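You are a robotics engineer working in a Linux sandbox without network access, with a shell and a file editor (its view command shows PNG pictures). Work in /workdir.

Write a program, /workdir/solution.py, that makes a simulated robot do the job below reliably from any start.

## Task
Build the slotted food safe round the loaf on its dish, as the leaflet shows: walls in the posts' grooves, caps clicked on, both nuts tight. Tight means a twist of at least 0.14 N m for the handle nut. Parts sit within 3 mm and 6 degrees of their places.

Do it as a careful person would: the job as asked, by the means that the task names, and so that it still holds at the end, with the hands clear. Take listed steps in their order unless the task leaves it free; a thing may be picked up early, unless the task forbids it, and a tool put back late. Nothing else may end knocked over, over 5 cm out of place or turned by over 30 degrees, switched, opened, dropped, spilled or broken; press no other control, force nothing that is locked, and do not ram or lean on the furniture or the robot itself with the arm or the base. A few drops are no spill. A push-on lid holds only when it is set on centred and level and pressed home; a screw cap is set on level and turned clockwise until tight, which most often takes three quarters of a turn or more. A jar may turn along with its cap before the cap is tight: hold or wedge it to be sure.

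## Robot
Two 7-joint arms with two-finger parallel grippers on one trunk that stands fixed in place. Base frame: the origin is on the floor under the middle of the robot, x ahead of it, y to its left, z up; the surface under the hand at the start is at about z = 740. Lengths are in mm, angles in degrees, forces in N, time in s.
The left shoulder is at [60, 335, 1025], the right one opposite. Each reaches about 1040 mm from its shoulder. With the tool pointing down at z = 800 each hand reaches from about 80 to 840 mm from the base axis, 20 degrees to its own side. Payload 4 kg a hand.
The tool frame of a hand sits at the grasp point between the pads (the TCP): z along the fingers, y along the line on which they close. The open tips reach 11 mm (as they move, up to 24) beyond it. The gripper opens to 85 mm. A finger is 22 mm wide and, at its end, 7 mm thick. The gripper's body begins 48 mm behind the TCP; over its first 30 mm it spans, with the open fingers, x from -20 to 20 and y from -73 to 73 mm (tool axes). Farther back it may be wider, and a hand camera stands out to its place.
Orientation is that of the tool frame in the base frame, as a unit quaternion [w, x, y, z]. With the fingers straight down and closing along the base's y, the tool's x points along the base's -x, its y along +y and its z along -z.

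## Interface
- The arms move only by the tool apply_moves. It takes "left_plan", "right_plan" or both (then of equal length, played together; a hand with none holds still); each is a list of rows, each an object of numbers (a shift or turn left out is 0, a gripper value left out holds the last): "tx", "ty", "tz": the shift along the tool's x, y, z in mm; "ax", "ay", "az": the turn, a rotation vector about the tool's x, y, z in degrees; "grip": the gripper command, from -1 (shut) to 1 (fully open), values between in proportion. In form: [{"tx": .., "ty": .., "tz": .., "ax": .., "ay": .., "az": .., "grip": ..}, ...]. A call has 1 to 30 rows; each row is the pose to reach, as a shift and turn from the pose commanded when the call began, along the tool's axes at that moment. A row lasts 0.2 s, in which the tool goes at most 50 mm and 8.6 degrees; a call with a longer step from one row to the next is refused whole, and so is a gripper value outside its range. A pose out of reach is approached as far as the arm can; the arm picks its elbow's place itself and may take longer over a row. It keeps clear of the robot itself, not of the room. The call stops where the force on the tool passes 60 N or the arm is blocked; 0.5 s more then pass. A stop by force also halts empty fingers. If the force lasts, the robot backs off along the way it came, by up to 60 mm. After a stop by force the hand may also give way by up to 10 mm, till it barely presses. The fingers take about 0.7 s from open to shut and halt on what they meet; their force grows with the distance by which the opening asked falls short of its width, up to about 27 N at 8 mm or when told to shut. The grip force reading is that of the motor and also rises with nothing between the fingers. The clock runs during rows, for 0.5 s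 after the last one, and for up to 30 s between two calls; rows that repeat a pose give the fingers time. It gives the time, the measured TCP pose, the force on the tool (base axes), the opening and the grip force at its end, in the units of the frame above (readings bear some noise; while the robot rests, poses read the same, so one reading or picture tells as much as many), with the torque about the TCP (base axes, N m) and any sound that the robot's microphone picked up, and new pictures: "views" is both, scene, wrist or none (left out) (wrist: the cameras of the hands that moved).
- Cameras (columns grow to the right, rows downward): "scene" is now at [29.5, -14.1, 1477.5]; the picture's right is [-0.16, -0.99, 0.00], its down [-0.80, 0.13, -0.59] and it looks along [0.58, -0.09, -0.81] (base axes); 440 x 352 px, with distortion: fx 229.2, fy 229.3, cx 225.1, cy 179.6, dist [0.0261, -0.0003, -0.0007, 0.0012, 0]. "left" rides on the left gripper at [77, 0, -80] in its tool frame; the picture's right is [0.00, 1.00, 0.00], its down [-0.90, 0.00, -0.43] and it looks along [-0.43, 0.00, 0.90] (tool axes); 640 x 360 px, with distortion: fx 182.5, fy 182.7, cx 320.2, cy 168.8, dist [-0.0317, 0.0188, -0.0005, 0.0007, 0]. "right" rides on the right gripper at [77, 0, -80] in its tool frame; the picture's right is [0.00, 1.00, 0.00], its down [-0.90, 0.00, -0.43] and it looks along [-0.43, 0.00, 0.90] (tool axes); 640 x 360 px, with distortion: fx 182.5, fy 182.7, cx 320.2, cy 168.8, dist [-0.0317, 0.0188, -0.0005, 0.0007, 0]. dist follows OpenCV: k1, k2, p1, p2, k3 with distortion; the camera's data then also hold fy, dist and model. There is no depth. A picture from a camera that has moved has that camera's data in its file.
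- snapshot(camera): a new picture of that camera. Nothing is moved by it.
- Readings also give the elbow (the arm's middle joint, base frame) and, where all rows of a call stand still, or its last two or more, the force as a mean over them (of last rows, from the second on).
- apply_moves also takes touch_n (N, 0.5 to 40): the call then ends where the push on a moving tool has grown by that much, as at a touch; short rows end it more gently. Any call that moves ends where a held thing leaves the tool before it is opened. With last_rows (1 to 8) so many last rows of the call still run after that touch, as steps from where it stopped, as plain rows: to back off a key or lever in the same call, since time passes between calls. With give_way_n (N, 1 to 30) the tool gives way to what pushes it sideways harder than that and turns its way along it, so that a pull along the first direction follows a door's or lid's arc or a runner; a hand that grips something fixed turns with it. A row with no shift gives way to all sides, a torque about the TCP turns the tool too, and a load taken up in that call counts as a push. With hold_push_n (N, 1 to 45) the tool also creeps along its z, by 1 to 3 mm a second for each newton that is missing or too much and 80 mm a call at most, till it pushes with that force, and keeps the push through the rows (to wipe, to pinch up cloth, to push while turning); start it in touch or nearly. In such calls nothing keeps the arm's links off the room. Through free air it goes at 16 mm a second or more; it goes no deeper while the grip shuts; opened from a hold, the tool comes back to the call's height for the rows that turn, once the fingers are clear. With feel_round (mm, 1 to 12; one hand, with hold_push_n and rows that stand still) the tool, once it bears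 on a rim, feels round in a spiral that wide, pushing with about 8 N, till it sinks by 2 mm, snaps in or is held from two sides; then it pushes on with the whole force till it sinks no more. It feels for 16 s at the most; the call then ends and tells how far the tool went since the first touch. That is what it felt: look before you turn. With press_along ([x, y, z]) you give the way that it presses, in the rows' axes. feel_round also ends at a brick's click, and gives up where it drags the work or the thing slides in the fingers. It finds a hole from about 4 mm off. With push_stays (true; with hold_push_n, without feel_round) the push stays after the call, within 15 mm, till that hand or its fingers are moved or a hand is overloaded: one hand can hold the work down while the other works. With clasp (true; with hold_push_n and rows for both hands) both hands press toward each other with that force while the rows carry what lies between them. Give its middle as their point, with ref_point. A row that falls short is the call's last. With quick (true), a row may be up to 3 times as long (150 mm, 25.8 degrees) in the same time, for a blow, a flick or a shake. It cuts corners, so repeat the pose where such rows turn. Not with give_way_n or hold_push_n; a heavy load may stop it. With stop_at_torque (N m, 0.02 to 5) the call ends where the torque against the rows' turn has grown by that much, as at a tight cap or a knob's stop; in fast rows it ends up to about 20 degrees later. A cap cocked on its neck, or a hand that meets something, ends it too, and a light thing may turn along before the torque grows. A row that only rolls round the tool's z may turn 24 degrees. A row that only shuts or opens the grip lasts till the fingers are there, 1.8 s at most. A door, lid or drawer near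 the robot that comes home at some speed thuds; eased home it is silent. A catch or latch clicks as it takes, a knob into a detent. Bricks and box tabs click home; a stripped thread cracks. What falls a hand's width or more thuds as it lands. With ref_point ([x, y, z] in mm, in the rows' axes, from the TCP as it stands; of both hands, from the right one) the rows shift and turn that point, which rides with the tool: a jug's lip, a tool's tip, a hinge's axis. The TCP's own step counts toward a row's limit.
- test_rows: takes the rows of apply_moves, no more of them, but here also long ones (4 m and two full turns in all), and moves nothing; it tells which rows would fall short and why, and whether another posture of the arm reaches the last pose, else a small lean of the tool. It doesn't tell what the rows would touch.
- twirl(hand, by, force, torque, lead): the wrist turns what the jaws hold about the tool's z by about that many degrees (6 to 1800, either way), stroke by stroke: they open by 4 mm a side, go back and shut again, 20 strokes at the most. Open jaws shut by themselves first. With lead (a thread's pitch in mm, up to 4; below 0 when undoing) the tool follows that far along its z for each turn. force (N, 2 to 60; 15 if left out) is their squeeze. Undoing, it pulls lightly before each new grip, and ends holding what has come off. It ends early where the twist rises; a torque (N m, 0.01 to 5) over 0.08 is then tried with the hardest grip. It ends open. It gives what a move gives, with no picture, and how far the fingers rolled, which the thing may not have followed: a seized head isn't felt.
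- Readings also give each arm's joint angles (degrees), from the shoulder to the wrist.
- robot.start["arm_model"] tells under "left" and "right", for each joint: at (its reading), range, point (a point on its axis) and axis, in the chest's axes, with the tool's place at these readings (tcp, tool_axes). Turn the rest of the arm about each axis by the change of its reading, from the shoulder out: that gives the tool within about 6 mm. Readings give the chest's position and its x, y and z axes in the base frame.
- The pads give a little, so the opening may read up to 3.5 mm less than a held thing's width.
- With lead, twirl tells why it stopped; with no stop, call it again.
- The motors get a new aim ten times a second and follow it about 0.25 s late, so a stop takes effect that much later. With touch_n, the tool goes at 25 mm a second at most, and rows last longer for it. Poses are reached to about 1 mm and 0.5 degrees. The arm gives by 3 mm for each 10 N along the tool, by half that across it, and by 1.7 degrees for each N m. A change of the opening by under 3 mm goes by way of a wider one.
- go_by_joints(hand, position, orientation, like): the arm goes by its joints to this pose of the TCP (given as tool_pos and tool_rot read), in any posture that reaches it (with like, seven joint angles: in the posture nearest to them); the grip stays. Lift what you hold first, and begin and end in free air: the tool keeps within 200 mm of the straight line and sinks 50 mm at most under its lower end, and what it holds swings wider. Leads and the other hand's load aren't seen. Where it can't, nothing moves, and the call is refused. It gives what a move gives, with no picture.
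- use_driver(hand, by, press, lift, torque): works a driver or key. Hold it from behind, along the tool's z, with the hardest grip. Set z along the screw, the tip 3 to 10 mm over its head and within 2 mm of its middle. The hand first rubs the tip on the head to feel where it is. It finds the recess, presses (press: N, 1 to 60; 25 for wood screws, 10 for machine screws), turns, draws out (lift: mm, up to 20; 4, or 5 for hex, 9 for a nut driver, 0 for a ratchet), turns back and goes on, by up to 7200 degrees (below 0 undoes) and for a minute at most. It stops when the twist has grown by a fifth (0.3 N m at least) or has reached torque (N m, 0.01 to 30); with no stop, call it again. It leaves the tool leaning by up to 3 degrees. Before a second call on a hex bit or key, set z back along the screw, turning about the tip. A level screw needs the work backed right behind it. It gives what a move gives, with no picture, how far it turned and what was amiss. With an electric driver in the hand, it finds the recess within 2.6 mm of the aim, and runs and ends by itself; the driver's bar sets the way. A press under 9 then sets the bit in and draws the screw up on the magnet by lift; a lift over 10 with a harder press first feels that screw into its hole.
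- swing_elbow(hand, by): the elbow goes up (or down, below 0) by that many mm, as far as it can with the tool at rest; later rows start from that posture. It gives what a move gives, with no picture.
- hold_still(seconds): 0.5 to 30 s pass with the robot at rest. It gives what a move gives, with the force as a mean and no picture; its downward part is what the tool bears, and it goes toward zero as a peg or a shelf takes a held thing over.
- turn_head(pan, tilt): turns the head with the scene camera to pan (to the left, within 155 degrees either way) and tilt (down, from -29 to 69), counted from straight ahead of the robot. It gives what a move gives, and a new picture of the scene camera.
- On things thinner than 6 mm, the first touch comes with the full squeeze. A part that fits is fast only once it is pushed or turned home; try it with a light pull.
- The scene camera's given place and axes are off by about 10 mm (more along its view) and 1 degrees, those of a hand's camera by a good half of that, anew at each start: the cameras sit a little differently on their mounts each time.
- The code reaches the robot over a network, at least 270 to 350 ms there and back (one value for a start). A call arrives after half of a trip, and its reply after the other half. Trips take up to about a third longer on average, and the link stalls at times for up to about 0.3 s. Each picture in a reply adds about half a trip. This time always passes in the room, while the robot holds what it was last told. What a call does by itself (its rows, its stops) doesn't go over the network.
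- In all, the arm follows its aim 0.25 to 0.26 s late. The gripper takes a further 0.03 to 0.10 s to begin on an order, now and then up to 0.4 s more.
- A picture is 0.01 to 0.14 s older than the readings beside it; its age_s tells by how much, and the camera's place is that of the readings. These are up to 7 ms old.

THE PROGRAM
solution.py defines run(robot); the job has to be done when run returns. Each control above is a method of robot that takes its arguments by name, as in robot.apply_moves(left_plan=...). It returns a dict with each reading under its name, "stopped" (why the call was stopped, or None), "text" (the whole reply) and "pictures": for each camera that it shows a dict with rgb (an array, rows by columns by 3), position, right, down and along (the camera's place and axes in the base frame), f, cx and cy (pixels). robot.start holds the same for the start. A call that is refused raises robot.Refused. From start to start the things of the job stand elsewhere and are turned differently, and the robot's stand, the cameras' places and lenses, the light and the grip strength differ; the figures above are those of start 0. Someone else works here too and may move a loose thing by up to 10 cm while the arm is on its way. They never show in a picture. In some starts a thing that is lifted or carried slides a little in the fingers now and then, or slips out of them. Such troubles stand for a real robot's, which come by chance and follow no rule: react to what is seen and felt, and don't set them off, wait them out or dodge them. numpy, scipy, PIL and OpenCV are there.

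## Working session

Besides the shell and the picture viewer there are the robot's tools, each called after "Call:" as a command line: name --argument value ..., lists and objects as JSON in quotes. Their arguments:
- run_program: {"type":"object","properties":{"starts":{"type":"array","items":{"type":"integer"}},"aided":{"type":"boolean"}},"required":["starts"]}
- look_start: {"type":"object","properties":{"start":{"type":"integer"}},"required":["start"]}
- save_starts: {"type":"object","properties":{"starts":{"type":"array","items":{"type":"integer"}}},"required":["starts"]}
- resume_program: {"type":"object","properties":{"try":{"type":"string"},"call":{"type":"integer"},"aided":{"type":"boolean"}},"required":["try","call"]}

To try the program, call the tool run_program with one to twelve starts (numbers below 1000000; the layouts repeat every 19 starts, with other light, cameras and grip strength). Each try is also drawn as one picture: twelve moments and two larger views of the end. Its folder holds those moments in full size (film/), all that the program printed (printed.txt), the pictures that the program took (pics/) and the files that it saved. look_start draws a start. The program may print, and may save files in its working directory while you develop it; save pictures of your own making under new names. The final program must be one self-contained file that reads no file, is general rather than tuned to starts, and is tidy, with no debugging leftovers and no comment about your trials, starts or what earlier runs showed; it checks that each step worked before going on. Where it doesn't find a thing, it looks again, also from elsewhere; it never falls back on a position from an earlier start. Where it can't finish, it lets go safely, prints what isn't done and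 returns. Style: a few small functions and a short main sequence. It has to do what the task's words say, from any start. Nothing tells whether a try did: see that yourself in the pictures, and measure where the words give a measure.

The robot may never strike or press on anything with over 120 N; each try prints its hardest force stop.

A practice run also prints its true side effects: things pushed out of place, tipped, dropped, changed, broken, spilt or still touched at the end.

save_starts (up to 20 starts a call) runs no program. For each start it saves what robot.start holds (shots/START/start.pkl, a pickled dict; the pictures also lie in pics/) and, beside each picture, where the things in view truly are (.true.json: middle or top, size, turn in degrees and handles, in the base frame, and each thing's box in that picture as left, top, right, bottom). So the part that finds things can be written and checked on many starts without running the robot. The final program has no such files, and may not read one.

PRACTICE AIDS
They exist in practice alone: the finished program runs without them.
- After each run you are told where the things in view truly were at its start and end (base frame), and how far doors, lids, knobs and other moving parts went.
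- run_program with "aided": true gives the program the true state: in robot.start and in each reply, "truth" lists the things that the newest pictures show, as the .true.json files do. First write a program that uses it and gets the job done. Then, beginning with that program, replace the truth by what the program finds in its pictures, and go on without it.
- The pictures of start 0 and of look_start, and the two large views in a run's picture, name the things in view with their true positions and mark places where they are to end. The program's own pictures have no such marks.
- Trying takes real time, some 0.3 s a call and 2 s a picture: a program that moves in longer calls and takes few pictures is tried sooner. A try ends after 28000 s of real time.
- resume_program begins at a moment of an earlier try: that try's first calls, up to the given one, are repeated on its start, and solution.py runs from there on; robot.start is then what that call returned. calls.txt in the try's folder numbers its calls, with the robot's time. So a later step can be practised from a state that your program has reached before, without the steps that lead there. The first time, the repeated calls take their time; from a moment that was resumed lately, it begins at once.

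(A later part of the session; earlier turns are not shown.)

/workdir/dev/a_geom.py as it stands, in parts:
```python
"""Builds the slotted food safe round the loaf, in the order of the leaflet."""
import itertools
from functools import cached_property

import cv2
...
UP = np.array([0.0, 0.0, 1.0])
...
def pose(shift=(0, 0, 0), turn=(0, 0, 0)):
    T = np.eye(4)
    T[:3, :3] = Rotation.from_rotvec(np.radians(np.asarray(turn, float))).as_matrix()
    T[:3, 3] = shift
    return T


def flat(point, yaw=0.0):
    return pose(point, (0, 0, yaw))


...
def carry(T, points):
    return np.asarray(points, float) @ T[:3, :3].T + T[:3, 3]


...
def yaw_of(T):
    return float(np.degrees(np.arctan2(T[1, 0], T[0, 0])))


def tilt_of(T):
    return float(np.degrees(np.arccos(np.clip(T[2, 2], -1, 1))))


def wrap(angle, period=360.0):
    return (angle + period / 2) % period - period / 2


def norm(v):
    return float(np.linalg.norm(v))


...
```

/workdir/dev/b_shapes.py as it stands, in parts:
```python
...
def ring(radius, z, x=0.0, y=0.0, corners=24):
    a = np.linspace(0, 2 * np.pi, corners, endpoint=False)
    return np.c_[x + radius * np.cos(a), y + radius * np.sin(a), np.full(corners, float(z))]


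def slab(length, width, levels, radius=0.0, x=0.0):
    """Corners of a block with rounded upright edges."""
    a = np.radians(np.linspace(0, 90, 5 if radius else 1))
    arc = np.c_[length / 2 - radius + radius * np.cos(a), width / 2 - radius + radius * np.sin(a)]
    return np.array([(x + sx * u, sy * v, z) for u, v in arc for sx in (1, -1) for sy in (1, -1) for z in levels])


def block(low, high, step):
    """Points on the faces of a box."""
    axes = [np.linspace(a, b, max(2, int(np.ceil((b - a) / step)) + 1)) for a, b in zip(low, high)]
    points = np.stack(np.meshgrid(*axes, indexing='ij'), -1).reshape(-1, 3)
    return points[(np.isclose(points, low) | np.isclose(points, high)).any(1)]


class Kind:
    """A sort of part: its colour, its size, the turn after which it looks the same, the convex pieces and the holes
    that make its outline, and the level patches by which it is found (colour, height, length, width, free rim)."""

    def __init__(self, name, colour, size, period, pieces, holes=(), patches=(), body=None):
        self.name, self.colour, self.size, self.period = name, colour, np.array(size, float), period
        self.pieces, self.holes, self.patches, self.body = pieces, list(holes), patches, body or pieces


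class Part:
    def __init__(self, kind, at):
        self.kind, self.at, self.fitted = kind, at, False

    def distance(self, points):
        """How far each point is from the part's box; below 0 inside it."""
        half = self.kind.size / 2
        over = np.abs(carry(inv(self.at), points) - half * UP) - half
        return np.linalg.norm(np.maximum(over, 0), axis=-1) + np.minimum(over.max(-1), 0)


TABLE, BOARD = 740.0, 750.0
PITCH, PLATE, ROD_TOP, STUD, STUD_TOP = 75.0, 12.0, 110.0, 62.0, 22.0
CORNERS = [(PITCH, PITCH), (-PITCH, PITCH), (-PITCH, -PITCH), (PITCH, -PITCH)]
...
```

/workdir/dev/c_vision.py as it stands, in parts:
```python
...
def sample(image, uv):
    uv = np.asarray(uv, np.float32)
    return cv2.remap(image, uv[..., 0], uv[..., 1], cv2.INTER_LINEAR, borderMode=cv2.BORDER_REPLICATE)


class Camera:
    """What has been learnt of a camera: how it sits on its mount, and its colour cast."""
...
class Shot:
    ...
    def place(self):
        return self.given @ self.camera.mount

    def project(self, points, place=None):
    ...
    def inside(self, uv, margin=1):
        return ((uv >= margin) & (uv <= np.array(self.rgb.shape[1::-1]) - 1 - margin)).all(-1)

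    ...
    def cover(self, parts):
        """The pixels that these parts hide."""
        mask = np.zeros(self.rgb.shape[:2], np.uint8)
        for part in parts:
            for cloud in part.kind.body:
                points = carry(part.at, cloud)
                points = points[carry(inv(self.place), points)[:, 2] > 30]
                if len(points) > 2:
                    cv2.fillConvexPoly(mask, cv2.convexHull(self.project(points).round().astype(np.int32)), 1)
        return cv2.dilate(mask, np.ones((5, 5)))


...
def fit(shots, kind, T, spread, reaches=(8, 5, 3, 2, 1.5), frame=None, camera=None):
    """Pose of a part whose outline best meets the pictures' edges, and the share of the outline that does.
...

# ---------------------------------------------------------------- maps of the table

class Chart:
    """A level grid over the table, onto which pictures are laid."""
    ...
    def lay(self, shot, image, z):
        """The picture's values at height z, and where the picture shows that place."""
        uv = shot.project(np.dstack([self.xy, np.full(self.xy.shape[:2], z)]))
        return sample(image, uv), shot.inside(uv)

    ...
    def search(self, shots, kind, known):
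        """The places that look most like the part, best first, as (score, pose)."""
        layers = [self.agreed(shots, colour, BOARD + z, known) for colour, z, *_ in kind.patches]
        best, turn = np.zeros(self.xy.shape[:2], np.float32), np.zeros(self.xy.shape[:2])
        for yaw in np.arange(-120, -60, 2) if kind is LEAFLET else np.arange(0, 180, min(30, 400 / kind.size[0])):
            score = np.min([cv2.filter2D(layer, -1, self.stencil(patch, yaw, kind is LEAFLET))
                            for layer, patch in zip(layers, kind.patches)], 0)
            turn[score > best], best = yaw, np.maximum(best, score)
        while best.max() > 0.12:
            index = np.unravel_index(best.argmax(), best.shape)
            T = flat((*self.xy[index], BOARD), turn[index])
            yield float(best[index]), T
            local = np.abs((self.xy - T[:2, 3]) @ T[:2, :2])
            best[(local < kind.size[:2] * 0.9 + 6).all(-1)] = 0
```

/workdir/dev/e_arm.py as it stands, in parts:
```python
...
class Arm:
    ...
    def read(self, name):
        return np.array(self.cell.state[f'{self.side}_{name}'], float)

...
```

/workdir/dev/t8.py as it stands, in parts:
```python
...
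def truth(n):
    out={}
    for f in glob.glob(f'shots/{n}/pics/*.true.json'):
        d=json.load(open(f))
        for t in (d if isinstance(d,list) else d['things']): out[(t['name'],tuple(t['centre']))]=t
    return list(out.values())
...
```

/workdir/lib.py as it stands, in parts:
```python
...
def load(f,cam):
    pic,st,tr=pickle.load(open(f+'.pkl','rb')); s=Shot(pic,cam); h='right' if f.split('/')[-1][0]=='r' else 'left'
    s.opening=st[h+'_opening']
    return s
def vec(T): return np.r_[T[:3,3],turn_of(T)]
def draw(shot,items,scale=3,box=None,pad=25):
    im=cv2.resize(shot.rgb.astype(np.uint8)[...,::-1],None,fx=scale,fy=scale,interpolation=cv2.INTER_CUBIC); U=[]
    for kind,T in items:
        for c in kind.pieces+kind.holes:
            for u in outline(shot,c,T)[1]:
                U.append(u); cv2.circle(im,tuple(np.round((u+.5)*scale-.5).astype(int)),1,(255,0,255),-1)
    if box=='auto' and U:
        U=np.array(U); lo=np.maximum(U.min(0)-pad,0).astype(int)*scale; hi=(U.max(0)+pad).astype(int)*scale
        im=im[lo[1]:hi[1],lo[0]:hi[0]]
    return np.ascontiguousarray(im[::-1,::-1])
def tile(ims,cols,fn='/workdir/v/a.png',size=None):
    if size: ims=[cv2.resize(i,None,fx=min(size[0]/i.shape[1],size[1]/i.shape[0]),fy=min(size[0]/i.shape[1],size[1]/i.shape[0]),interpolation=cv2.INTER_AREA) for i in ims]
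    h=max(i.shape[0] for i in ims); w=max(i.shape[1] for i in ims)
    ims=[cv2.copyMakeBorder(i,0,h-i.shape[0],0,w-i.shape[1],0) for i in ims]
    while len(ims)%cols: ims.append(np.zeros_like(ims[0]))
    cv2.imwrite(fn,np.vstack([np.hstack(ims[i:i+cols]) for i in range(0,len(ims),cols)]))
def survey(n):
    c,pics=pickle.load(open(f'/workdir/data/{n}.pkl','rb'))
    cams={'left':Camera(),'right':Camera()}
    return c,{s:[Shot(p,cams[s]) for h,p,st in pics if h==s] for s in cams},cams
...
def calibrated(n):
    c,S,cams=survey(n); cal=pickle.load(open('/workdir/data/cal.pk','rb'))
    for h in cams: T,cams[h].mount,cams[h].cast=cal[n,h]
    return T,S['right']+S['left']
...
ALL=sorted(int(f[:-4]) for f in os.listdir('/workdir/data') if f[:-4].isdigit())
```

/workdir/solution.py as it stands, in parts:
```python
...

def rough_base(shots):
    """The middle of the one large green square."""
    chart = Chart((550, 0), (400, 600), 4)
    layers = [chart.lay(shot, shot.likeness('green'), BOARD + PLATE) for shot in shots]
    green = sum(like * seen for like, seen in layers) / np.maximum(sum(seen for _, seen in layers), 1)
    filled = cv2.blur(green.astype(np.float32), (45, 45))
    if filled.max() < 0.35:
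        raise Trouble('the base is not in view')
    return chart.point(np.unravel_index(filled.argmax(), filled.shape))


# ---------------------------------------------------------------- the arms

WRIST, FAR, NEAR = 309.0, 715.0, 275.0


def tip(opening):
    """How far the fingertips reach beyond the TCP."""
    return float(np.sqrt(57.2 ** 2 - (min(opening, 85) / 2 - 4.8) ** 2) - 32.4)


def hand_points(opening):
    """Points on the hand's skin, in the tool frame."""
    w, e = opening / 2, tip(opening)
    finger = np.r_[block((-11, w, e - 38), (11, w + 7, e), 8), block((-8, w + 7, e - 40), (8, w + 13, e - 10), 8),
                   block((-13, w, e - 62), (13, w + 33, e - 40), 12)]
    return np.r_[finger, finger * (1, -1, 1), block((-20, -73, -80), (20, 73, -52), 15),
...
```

View /workdir/v/a.png

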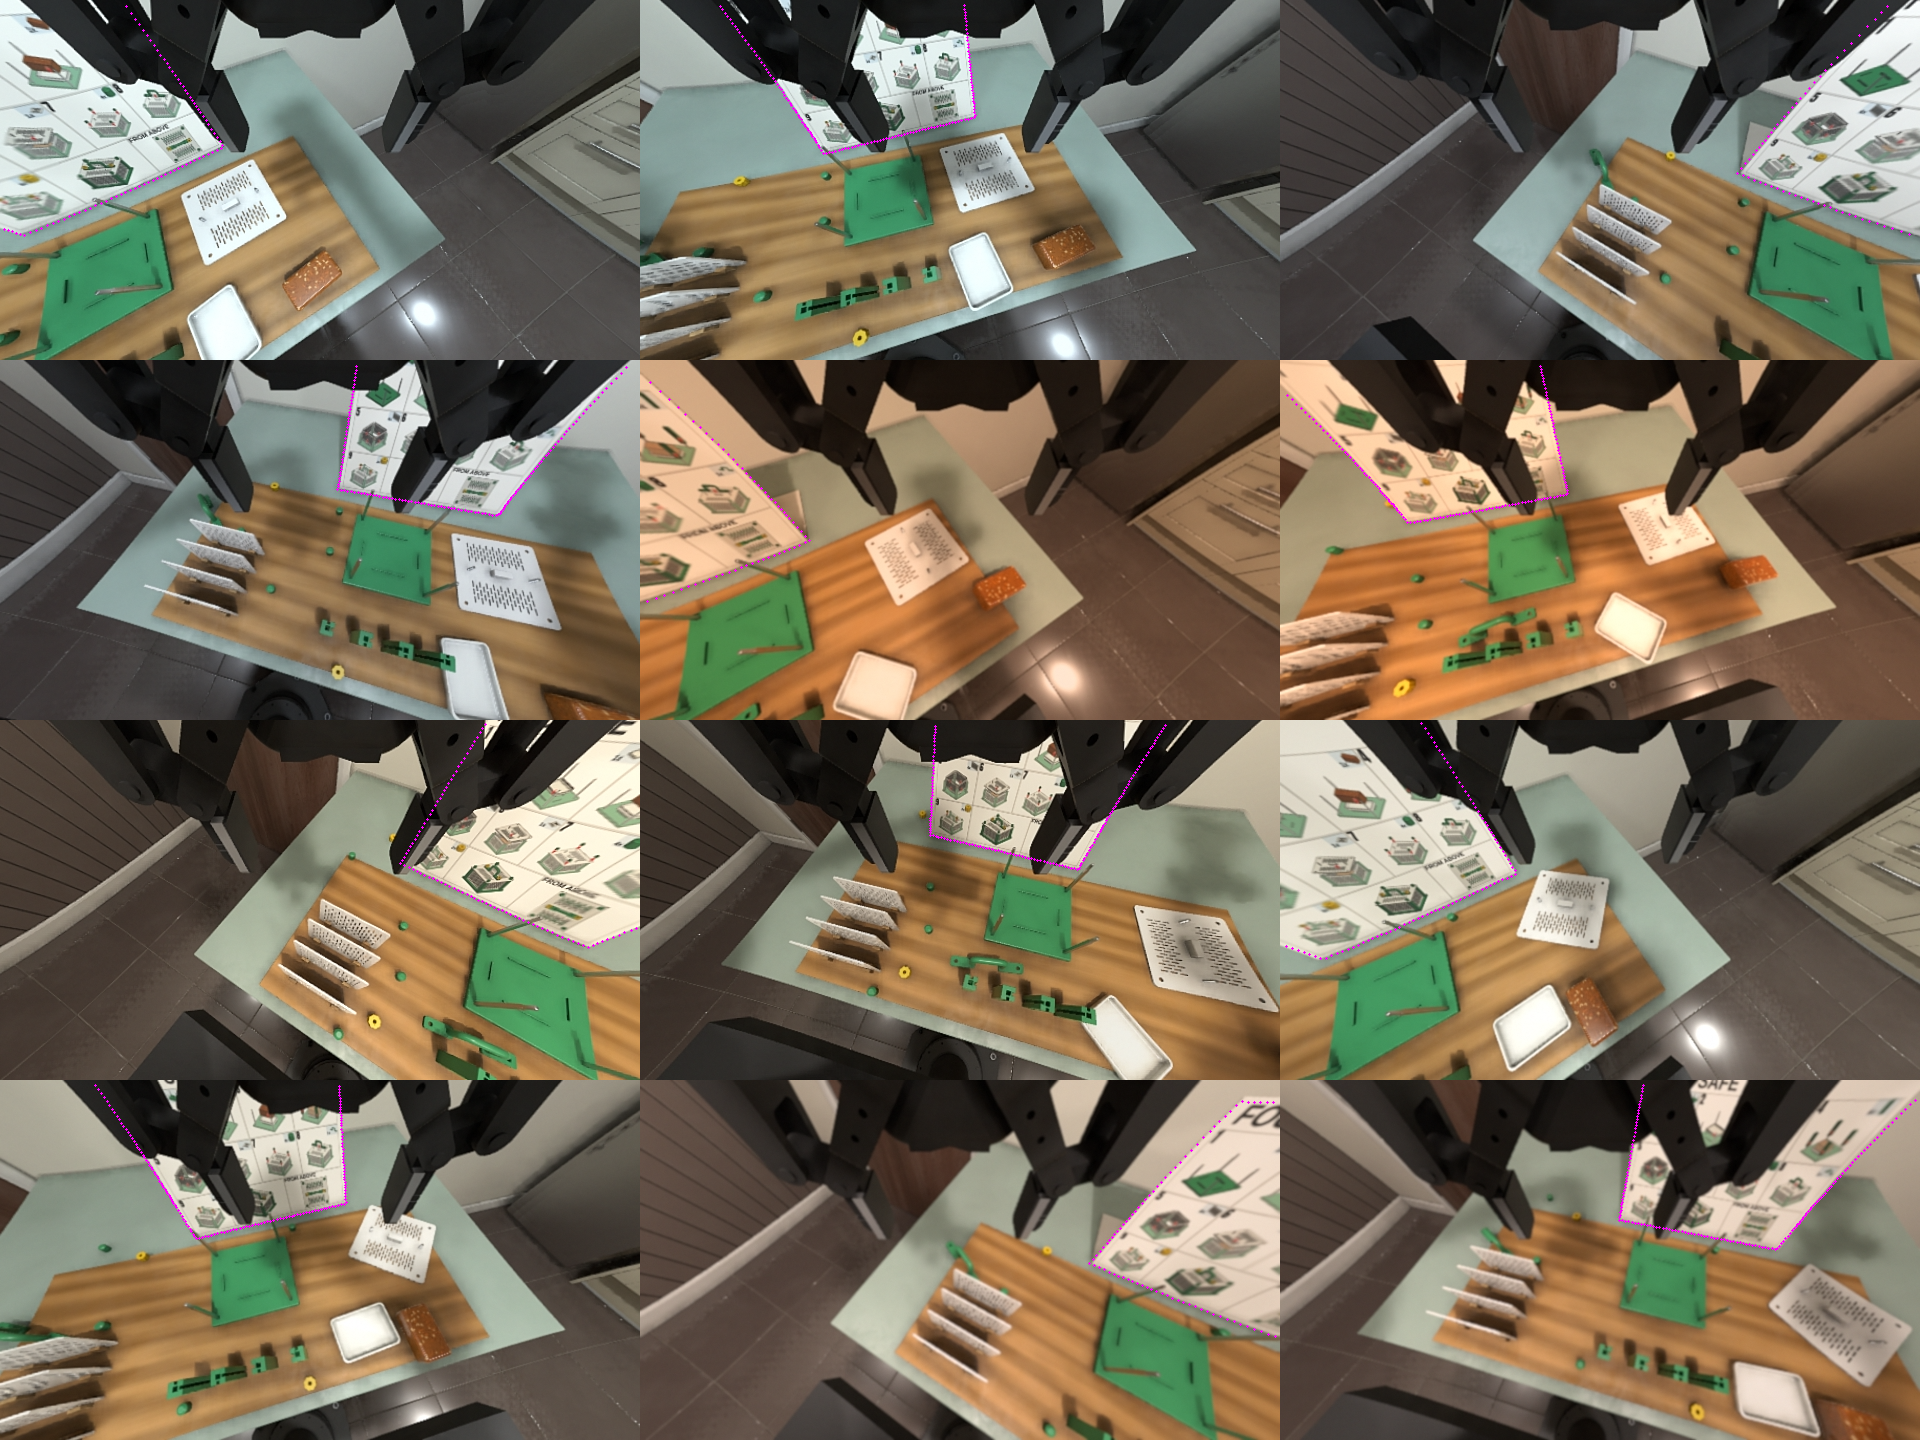

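```bash
cd /workdir && python3 - <<'E'
s=open('dev/b_shapes.py').read()
a=s.index("class Kind:"); b=s.index("class Part:")
s=s[:a]+'''@dataclass(eq=False)
class Kind:
    """A sort of part."""
    name: str
    size: tuple
    colour: str = ''
    period: float = 180             # the turn after which it looks the same
    pieces: list = ()               # convex pieces that make its outline
    holes: list = ()
    patches: list = ()              # level patches that give it away: colour, height, length, width, free rim
    marks: list = ()                # dark places that tell its quarter turns apart
    loose: tuple = (6, 6, 6, 0, 0, 6)  # how far a rough find may be off, along and about its axes


'''+s[b:]
s=s.replace("half = self.kind.size / 2","half = np.divide(self.kind.size, 2)")
a=s.index("PADS = ")
s=s[:a]+'''PADS = Kind('pads', (22, 98, 37.5), 'dark',
            pieces=[np.r_[slab(22, 6.5, (-26.1, 8.3)), slab(15.8, 6.5, (11.4,))] + (0, y, 0) for y in (-45.95, 45.95)])
ROD = Kind('rod', (6, 6, ROD_TOP))
RACK = Kind('rack', (120, 20, 25))
BASE = Kind('base', (180, 180, PLATE), 'green', loose=(20, 20, 0, 0, 0, 10), patches=[('green', PLATE, 180, 180, 15)],
            pieces=[np.r_[slab(172, 172, (0,)), slab(178.5, 178.5, (3.5, 10.3)), slab(177, 177, (11.2,))]],
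            marks=[p for s in (-1, 1) for u in range(-16, 17, 4) for p in ((61 * s, u, 13), (u, 45 * s, 13))])
LEAFLET = Kind('leaflet', (420, 6, 297), 'white', 360, [block((-210, -1, 0), (210, 1, 297), 30)],
               patches=[('white', -5, 420, 24, 20)], loose=(15, 10, 0, 1, 0, 2))
DISH = Kind('dish', (116, 84, 16), 'white', patches=[('white', 12, 116, 84, 12)], loose=(8, 8, 2, 1, 1, 6),
            pieces=[np.r_[slab(109, 77, (0,), 8), slab(116, 84, (14, 15), 9.5), slab(113, 81, (16.3,), 8)]])
LOAF = Kind('loaf', (96, 52, 40), 'brown', patches=[('brown', 30, 96, 52, 20)], loose=(8, 8, 4, 3, 3, 10),
            pieces=[np.r_[slab(96, 52, (1,), 4), slab(94, 50.5, (36,), 5), slab(90, 46.5, (39,), 5)]])
POST = Kind('post', (20, 20, 85), 'green', 360, [slab(20, 20, (0, 85), 1.5)], loose=(6, 6, 1, 0, 0, 20),
            patches=[('green', 40, 18, 18, 15), ('green', 78, 18, 18, 15)], marks=[(8, 0, 85), (0, 8, 85)])
WALL = Kind('wall', (137, 3, 84), 'white', pieces=[np.r_[slab(137, 3, (3, 81)), slab(131, 3, (0, 84))]],
            patches=[('rim', 83, 134, 4, 6)], loose=(5, 3, 0, 3, 0, 3))
ROOF = Kind('roof', (180, 180, 4), 'white', pieces=[slab(179.8, 179.8, (0, 4), 8)], loose=(6, 6, 1, 0.5, 0.5, 4),
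            holes=[ring(3.85, 4, x, y) for x, y in CORNERS], patches=[('white', 3, 180, 180, 12)],
            marks=[(x, y, 4) for x in (-14, 0, 14) for y in (-64, -47, -30, 30, 47, 64)])
CAP = Kind('cap', (17, 17, 16), 'green', 0, [np.r_[ring(8, 0), ring(8.5, 10.5), ring(8.5, 12.8), ring(4.8, 16)]],
           patches=[('green', 3, 12, 12, 20)], loose=(6, 6, 8, 0, 0, 0))
HANDLE = Kind('handle', (146, 20, 52), 'green', loose=(8, 6, 8, 2, 5, 5),
              pieces=[slab(50, 20, (0, 6), 4, x) for x in (-48, 48)]
              + [np.vstack([carry(pose((x, 0, 45), (0, 90, 0)), ring(5.8, 0)) for x in (-20, 20)])],
              holes=[ring(3.6, 6, x) for x in (-STUD, STUD)], patches=[('green', 0, 140, 16, 14), ('green', 40, 60, 9, 10)])
NUT = Kind('nut', (21, 21, 12), 'yellow', 45, [np.r_[ring(10.9, 0, corners=8), ring(10.9, 12, corners=8)]],
           [ring(3, 12)], [('yellow', 1, 16, 16, 20)], loose=(6, 6, 8, 0, 0, 20))
KIT = {WALL: 4, POST: 4, ROOF: 1, DISH: 1, LOAF: 1, HANDLE: 1, CAP: 4, NUT: 2}
'''
open('dev/b_shapes.py','w').write(s)
s=open('dev/a_geom.py').read()
s=s.replace("import itertools\n","import itertools\nfrom dataclasses import dataclass\n")
open('dev/a_geom.py','w').write(s)
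s=open('dev/c_vision.py').read()
s=s.replace("            for cloud in part.kind.body:","            for cloud in [np.vstack(part.kind.pieces)] if part.kind.pieces else []:")
s=s.replace("kind.size[:2] * 0.9 + 6","np.multiply(kind.size[:2], 0.9) + 6")
s=s.replace('''# ---------------------------------------------------------------- maps of the table
''','''def quarter_turned(shots, kind, T):
    """Of the four quarter turns of a square part, the one at which its marks lie on dark places."""
    turns, dark = [T @ flat((0, 0, 0), yaw) for yaw in (0, 90, 180, 270)], np.zeros(4)
    for shot in shots:
        pits = cv2.morphologyEx(np.log(shot.rgb[..., 1] + 20), cv2.MORPH_BLACKHAT, np.ones((9, 9)))
        uv = np.array([shot.project(carry(turn, kind.marks)) for turn in turns])
        if shot.inside(uv).all():
            dark += sample(pits, uv).mean(1)
    quarter_turned.last = dark
    return turns[dark.argmax()]


def best_views(shots, kind, T, count=5):
    """The nearest pictures in which the hand does not hide the part."""
    corners = carry(T, np.vstack(kind.pieces))[None]

    def clear(shot):
        uv = shot.project(corners)
        return (shot.inside(uv, 4) & (sample(cv2.blur(shot.rgb.max(-1), (7, 7)), uv) > 50)).mean()
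    return sorted(shots, key=lambda shot: -clear(shot) ** 2 / norm((shot.place - T)[:3, 3]))[:count]


# ---------------------------------------------------------------- maps of the table
''')
s+='''
def rough_base(shots):
    return next(Chart((550, 0), (350, 500), 4).search(shots, BASE, []))[1]


def gauge(shots, base):
    """Learns a hand camera's colour cast from the table and its mount from the base. Gives the base's pose."""
    camera = shots[0].camera
    plate, table = Chart(base[:3, 3], (60, 60), 8), Chart(base[:3, 3], (260, 520), 8)
    for chart, z, colour, within in ((plate, BOARD + PLATE, (-0.66, -0.40), 9), (table, TABLE, (-0.08, -0.09), 0.07)):
        laid = [chart.lay(shot, np.dstack([shot.ratios - colour, shot.rgb.max(-1)]), z) for shot in shots]
        casts = np.concatenate([values[seen & (values[..., 2] > 70), :2] for values, seen in laid])
        camera.cast = np.median(casts[np.abs(casts - camera.cast).max(1) < within], 0)
    return fit(shots, BASE, base, BASE.loose, (24, 16, 8, 5, 3, 2, 1.5, 1.5), camera=camera)[0]


def detect(shots, kind, count, chart, known):
    """Up to count parts of a kind, apart from the known ones."""
    found = []
    for score, T in itertools.islice(chart.search(shots, kind, known), count):
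        views = best_views(shots, kind, T, 12 if kind is LEAFLET else 5)
        T, share = fit(views, kind, T @ pose((0, -12, -8), (-27, 0, 0)) if kind is LEAFLET else T, kind.loose)
        found.append(Part(kind, quarter_turned(views, kind, T) if kind.marks else T))
        found[-1].info = score, share, quarter_turned.last if kind.marks else None
    return found
'''
open('dev/c_vision.py','w').write(s)
E
cat > dev/t11.py <<'E'
exec(open('/workdir/dev/t8.py').read().split("if __name__")[0])
import time,sys
NAMES={'wall':'slotted wall','post':'corner post','roof':'slotted roof','dish':'cake dish','loaf':'carrot cake loaf','handle':'bow handle','cap':'rod cap'}
err={}; cal={}
for n in map(int,sys.argv[1:]) if sys.argv[1:] else ALL:
    c,S,cams=survey(n); t=time.time(); tr=truth(n)
    st=pickle.load(open(f'shots/{n}/start.pkl','rb'))
    B=rough_base([Shot(p,Camera()) for p in st['pictures'].values()]); B0=B
    for h in ('right','left'):
        T=gauge(S[h],B); cal[n,h]=(T,cams[h].mount,cams[h].cast)
    shots=S['right']+S['left']
    T=quarter_turned(shots,BASE,T)
    print(n,vec(B0)[[0,1,5]],vec(T)[[0,1,5]],quarter_turned.last,end=' ')
    ch=Chart(T[:2,3]+(-20,0),(320,600),2)
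    known=[Part(BASE,T)]
    known+=detect(shots,LEAFLET,1,Chart(T[:2,3]+(200,0),(130,550),2),known)
    for kind,count in KIT.items():
        f=detect(shots,kind,count,ch,known); known+=f
        for p in f:
            mid=carry(p.at,np.array([0,0,{'roof':11}.get(kind.name,kind.size[2]/2)]))
            c=[x for x in tr if x['name']==NAMES.get(kind.name)]
            x=min(c,key=lambda x:norm(mid-x['centre'])) if c else None
            if x and norm(mid-x['centre'])<40:
                e=np.r_[mid-x['centre'],wrap(yaw_of(p.at)-x['yaw'],kind.period) if kind.period else 0,tilt_of(p.at)-x['tilt'],p.info[:2]]
                err.setdefault(kind.name,[]).append(e)
                if np.abs(e[:5]).max()>3.5: print('\n   BAD',kind.name,e,p.info[2],end='')
            else: print('\n   ',kind.name,vec(p.at),np.array(p.info[:2]),end='')
            if kind.marks: d=np.sort(p.info[2]); err.setdefault('m'+kind.name,[]).append([d[-1]/(d[-2] if kind is POST else d[0])])
    print(' t',round(time.time()-t,1))
    pickle.dump([(p.kind.name,p.at) for p in known],open(f'data/det{n}.pk','wb'))
if not sys.argv[1:]: pickle.dump(cal,open('data/cal.pk','wb'))
for k,e in err.items(): e=np.array(e); print(k,len(e),'mean',e.mean(0),'sd',e.std(0),'min',e.min(0))
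E
python3 dev/t11.py
```

```text
0 [ 620.   -172.     91.11] [ 621.59 -169.64  -90.03] [2.2  0.05 2.2  0.05] 
   BAD dish [-1.03 -0.18  3.58  0.47  3.93  0.64  0.7 ] None
    nut [743.27 149.75 749.26   0.     0.   164.42] [0.8  0.47]
    nut [ 375.06 -104.16  742.75    0.      0.    170.28] [0.42 0.19] t 14.1
1 [524.   -68.    88.89] [522.68 -69.3   89.93] [1.71 0.06 1.71 0.06] 
   BAD post [ 0.42 -0.82  0.03  9.09  0.    0.52  0.46] [1.2  0.48 0.16 0.87]
   BAD cap [ 0.59  1.63 -3.75  0.    0.    0.71  0.86] None
    nut [737.5  265.08 739.21   0.     0.    43.41] [0.72 0.45]
    nut [ 480.38  205.11  743.04   -0.     -0.   -177.29] [0.69 0.33] t 13.6
2 [564.   -64.    88.89] [572.28 -70.63  89.94] [1.88 0.04 1.88 0.04] 
   BAD cap [   0.11    0.3     1.24    0.   -180.      0.8     0.74] None
    nut [ 604.78  281.15  748.83   -0.     -0.   -124.06] [0.75 0.51]
    nut [ 310.49 -153.51  744.95    0.      0.    -81.61] [0.39 0.24] t 13.8
3 [520.   -72.    88.89] [522.66 -69.47  89.98] [1.8  0.05 1.8  0.05] 
    nut [ 567.89  308.04  748.93   -0.     -0.   -168.46] [0.76 0.51]
    nut [262.43 214.1  745.73   0.     0.   160.04] [0.39 0.23] t 13.9
4 [476.   -20.    88.89] [472.04 -19.99  89.87] [2.32 0.08 2.32 0.08] 
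   BAD dish [-1.15  0.78  4.36  0.47  2.31  0.68  0.71] None
   BAD loaf [ 21.66  19.14   0.46 -87.68   4.74   0.33   0.25] None
    nut [211.18 175.3  744.72   0.     0.   164.33] [0.72 0.4 ]
    nut [354.56  61.42 748.81   0.     0.    38.62] [0.67 0.56] t 13.8
5 [ 516.   -168.     88.89] [ 522.14 -169.84   89.94] [2.05 0.05 2.05 0.05] 
   BAD post [  1.73   1.71   1.77 -16.61   0.     0.53   0.53] [0.22 0.62 0.54 0.15]
    nut [ 433.17  278.71  749.49   -0.     -0.   -154.51] [0.7  0.22]
    nut [260.45 -76.85 745.13   0.     0.    68.31] [0.58 0.3 ] t 13.5
6 [572.   -72.    91.11] [572.27 -69.72  89.88] [1.78 0.04 1.78 0.04] 
   BAD cap [   0.97    0.09   -0.09    0.   -180.      0.67    0.45] None
    nut [610.62 382.98 745.91   0.     0.   -20.09] [0.72 0.45]
    nut [538.17 243.33 753.87  -0.    -0.   -97.34] [0.64 0.27] t 13.5
7 [468.   -72.    91.11] [472.03 -70.05 -90.04] [1.9  0.05 1.9  0.05] 
    nut [ 652.21  248.95  739.24   -0.     -0.   -171.03] [0.7  0.54]
    nut [322.95 140.87 749.5    0.     0.   112.86] [0.6 0.4] t 13.8
8 [564.   -20.    88.89] [571.95 -19.25  90.03] [1.95 0.06 1.95 0.06] 
    nut [461.67 196.44 749.34  -0.    -0.   -91.31] [0.7  0.52]
    nut [ 349.41  212.15  749.64   -0.     -0.   -134.04] [0.61 0.46] t 14.0
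9 [472.   -68.    88.89] [472.53 -70.35 -90.13] [2.08 0.05 2.08 0.05] 
    nut [381.91 394.43 739.02   0.     0.    83.15] [0.5  0.36]
    nut [ 208.99 -103.83  740.88    0.      0.    140.43] [0.43 0.18] t 14.4
10 [520.   -72.    91.11] [522.29 -69.28 -90.11] [1.86 0.04 1.86 0.04] 
   BAD post [-0.17  1.11  0.59 -7.96  0.    0.55  0.48] [0.06 0.68 1.81 1.18]
    nut [625.34 290.75 749.06   0.     0.   179.51] [0.77 0.5 ]
    nut [ 535.93  192.49  748.     -0.     -0.   -163.5 ] [0.72 0.47] t 14.5
11 [520.   -72.    91.11] [521.52 -70.36 -89.87] [2.54 0.05 2.54 0.05] 
   BAD post [-0.24  0.62  0.59 -7.59  0.    0.56  0.61] [0.05 0.83 3.01 2.22]
    nut [ 679.82  289.26  738.71   -0.     -0.   -157.35] [0.72 0.55]
    nut [ 274.87 -122.38  749.6     0.      0.    142.68] [0.55 0.45] t 14.2
12 [ 568.   -124.     91.11] [ 571.7  -120.95  -89.97] [2.   0.04 2.   0.04] 
   BAD post [-0.02  0.22  0.98 -7.38  0.    0.58  0.62] [0.02 0.62 1.93 1.33]
   BAD loaf [ 2.28 -0.51  2.57 -1.46  5.    0.41  0.47] None
    nut [491.54  25.65 748.81   0.     0.    98.42] [0.64 0.44]
    nut [328.36 289.   747.25   0.     0.   149.81] [0.4  0.08] t 14.2
14 [524.   -72.    91.11] [521.62 -70.28 -90.04] [2.01 0.04 2.01 0.04] 
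    nut [528.73 144.22 748.45   0.     0.    97.68] [0.75 0.48]
    nut [347.57 161.03 749.67  -0.    -0.   -93.19] [0.59 0.49] t 14.3
15 [516.   -72.    88.89] [521.8  -70.31 -90.03] [2.11 0.05 2.11 0.05] 
    nut [776.68 280.36 741.77   0.     0.    50.2 ] [0.64 0.2 ]
    nut [ 327.45  154.59  749.17   -0.     -0.   -120.29] [0.63 0.48] t 14.4
16 [528.   -68.    88.89] [522.04 -69.84  90.02] [1.82 0.11 1.82 0.11] 
   BAD loaf [ 0.73  0.37  0.56 -1.1   3.79  0.34  0.52] None
    nut [646.72 183.67 749.02   0.     0.    64.57] [0.72 0.4 ]
    nut [ 288.82 -146.99  749.9     0.      0.    158.39] [0.52 0.35] t 14.2
17 [520.   -16.    91.11] [521.69 -19.56  90.04] [1.75 0.04 1.75 0.04] 
   BAD dish [-0.65  0.22  5.44  0.49  5.88  0.66  0.62] None
    nut [ 636.04  -78.95  749.05   -0.     -0.   -172.7 ] [0.87 0.54]
    nut [ 503.09  358.63  749.26   -0.     -0.   -132.11] [0.71 0.48] t 14.1
18 [ 476.   -116.     88.89] [ 472.89 -121.12  -89.98] [2.49 0.05 2.49 0.05] 
    nut [213.4  -88.56 744.46   0.     0.    67.49] [0.82 0.32]
    nut [680.27 172.9  739.27   0.     0.    41.95] [0.67 0.45] t 14.3
32 [520.   -64.    88.89] [522.07 -70.32 -90.05] [2.18 0.04 2.18 0.04] 
    nut [580.38 361.53 749.44   0.     0.   -60.18] [0.68 0.55]
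    nut [421.75 384.67 743.93   0.     0.    15.11] [0.5  0.32] t 14.3
42 [464.   -20.    91.11] [471.62 -20.7  -90.11] [1.64 0.04 1.64 0.04] 
   BAD dish [-1.9   0.11  3.69  0.62  3.59  0.63  0.65] None
   BAD loaf [24.26 17.41 -0.93 87.4   7.11  0.32  0.22] None
   BAD handle [ 0.46  0.87 -3.66 -0.7  -0.66  0.54  0.57] None
    nut [210.19 173.97 744.23   0.     0.    32.54] [0.7  0.36]
    nut [354.35  60.83 748.96   0.     0.    40.13] [0.62 0.54] t 13.7
wall 80 mean [-0.07  0.14 -0.04 -0.1  -0.59  0.55  0.67] sd [0.59 0.54 0.02 0.09 0.73 0.06 0.08] min [-1.49 -0.87 -0.06 -0.41 -2.98  0.46  0.53]
post 80 mean [-0.24  0.15  0.47 -0.43  0.    0.56  0.66] sd [0.46 0.46 0.58 2.65 0.   0.04 0.07] min [ -1.38  -0.85  -2.61 -16.61   0.     0.47   0.46]
mpost 80 mean [1.7] sd [0.17] min [1.14]
roof 20 mean [ 0.21 -0.    0.08  0.02  0.46  0.86  0.76] sd [0.48 0.41 0.62 0.24 0.24 0.03 0.02] min [-0.7  -1.08 -2.05 -0.48  0.15  0.77  0.72]
mroof 20 mean [7.33] sd [1.86] min [4.7]
dish 20 mean [-0.72 -0.08  1.51  0.23  1.84  0.69  0.72] sd [0.69 0.41 2.05 0.29 1.58 0.06 0.06] min [-1.99 -0.87 -1.8  -0.45  0.1   0.6   0.62]
loaf 20 mean [ 2.43  1.45  0.17 -0.15  2.11  0.39  0.57] sd [ 6.91  5.66  0.88 27.69  1.81  0.05  0.13] min [ -1.2   -1.95  -1.56 -87.68   0.07   0.32   0.22]
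handle 20 mean [ 0.46  0.27 -1.25 -0.04  0.47  0.5   0.55] sd [0.63 0.7  0.82 0.45 0.58 0.04 0.06] min [-0.66 -0.9  -3.66 -0.7  -0.72  0.39  0.4 ]
cap 80 mean [ 0.2   0.26 -1.42  0.   -4.5   0.74  0.81] sd [ 0.64  0.62  0.75  0.   28.1   0.06  0.11] min [  -1.25   -1.16   -3.75    0.   -180.      0.5     0.45]
```

```bash
cd /workdir && python3 - <<'E'
exec(open('/workdir/dev/t8.py').read().split("if __name__")[0])
for n in sorted(int(p.split('/')[1]) for p in glob.glob('shots/*')):
    tr=truth(n)
    print(n,n%19,sum(t['name']=='rod cap' for t in tr),[(t['name'],t['centre'],t['tilt']) for t in tr if t['tilt']>3])
K={k.name:k for k in [BASE,LEAFLET,*KIT]}
ims=[]
for n,name in ((4,'loaf'),(17,'dish'),(2,'cap'),(6,'cap')):
    T,shots=calibrated(n); det=[(K[a],b) for a,b in pickle.load(open(f'data/det{n}.pk','rb')) if a==name]
    if name=='cap':
        t=[t for t in truth(n) if t['tilt']>90][0]; det=[min(det,key=lambda d:norm(d[1][:3,3]-t['centre']))]
    k,P=det[0]
    ims+=[draw(s,[(k,P)] ,4,'auto',14) for s in best_views(shots,k,P)]
tile(ims,5,size=(380,300))
E
```

```text
0 0 4 [('bow handle', [626.0, 277.0, 773.0], 6)]
1 1 4 [('bow handle', [633.0, 372.0, 773.0], 6)]
2 2 4 [('rod cap', [730.0, 280.0, 748.0], 180)]
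3 3 4 [('carrot cake loaf', [377.0, -519.0, 768.0], 15), ('bow handle', [499.0, 366.0, 773.0], 6)]
4 4 4 [('bow handle', [596.0, 452.0, 772.0], 8)]
5 5 4 []
6 6 4 [('rod cap', [477.0, 402.0, 748.0], 180)]
7 7 4 []
8 8 4 []
9 9 4 []
10 10 4 []
11 11 4 [('carrot cake loaf', [314.0, -521.0, 768.0], 9)]
12 12 4 []
13 13 4 []
14 14 4 []
15 15 4 [('carrot cake loaf', [356.0, -515.0, 769.0], 12)]
16 16 4 []
17 17 4 []
18 18 4 []
20 1 4 [('bow handle', [633.0, 373.0, 773.0], 6)]
23 4 4 [('bow handle', [596.0, 452.0, 772.0], 8)]
26 7 4 []
29 10 4 []
32 13 4 []
39 1 4 [('bow handle', [633.0, 373.0, 773.0], 6)]
42 4 4 [('bow handle', [596.0, 452.0, 772.0], 8)]
45 7 4 []
48 10 4 []
51 13 4 []Traceback (most recent call last):
  File "<stdin>", line 12, in <module>
  File "<string>", line 12, in draw
TypeError: can only concatenate list (not "tuple") to list
```

View /workdir/v/a.png

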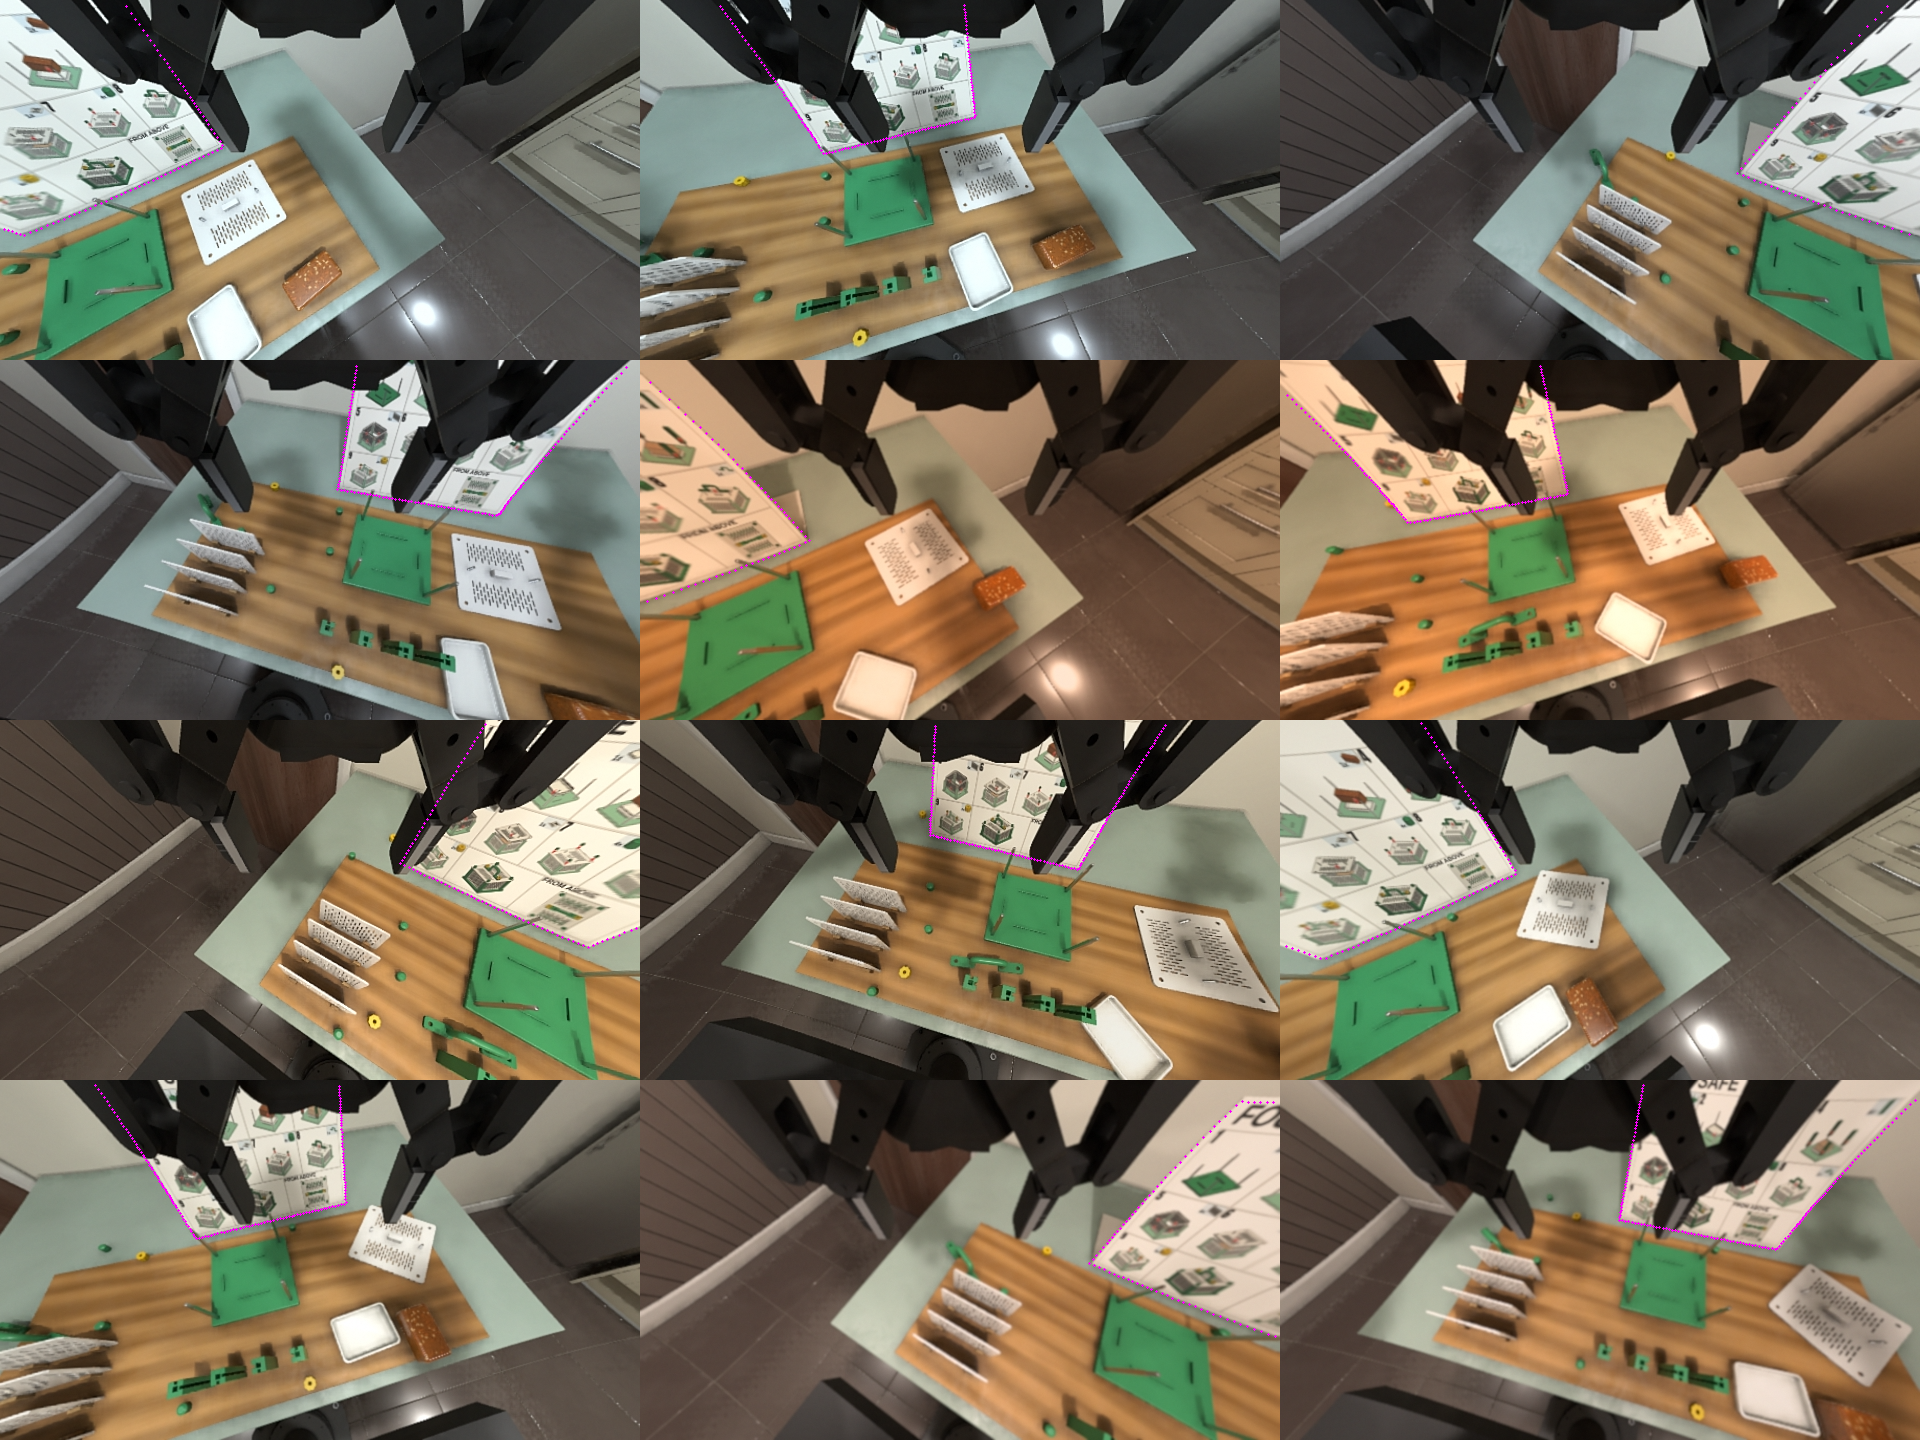

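```bash
cd /workdir && sed -i 's/kind.pieces+kind.holes/list(kind.pieces)+list(kind.holes)/' lib.py && cat >> lib.py <<'E'
K={k.name:k for k in [BASE,LEAFLET,*KIT]}
def dets(n,name): return [(K[a],b) for a,b in pickle.load(open(f'/workdir/data/det{n}.pk','rb')) if a==name]
def crop(s,p,r,size):
    u=s.project(np.array([p],float))[0]; k=size/(2*r*182/norm(s.place[:3,3]-p))
    M=np.array([[-k,0,size/2+k*u[0]],[0,-k,size/2+k*u[1]]]); return cv2.warpAffine(np.ascontiguousarray(s.rgb.astype(np.uint8)[...,::-1]),M,(size,size),flags=cv2.INTER_CUBIC)
E
python3 - <<'E'
exec(open('/workdir/dev/t8.py').read().split("if __name__")[0])
ims=[]
for n,name in ((4,'loaf'),(17,'dish'),(2,'cap'),(6,'cap')):
    T,shots=calibrated(n); det=dets(n,name)
    if name=='cap':
        t=[t for t in truth(n) if t['tilt']>90][0]; det=[min(det,key=lambda d:norm(d[1][:3,3]-t['centre']))]
    k,P=det[0]
    ims+=[draw(s,[(k,P)] ,4,'auto',14) if name!='cap' else crop(s,P[:3,3]+8*UP,30,250) for s in best_views(shots,k,P)]
tile(ims,5,size=(330,250))
ims=[]
for n in ALL[:18]+[32]:
    T,shots=calibrated(n)
    for k,P in dets(n,'nut'):
        for s in best_views(shots,k,P,2):
            im=crop(s,P[:3,3]+6*UP,35,130); cv2.putText(im,str(n),(2,14),0,.5,(255,255,255)); ims.append(im)
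tile(ims,12,'v/b.png')
E
```

```text
(no output)
```

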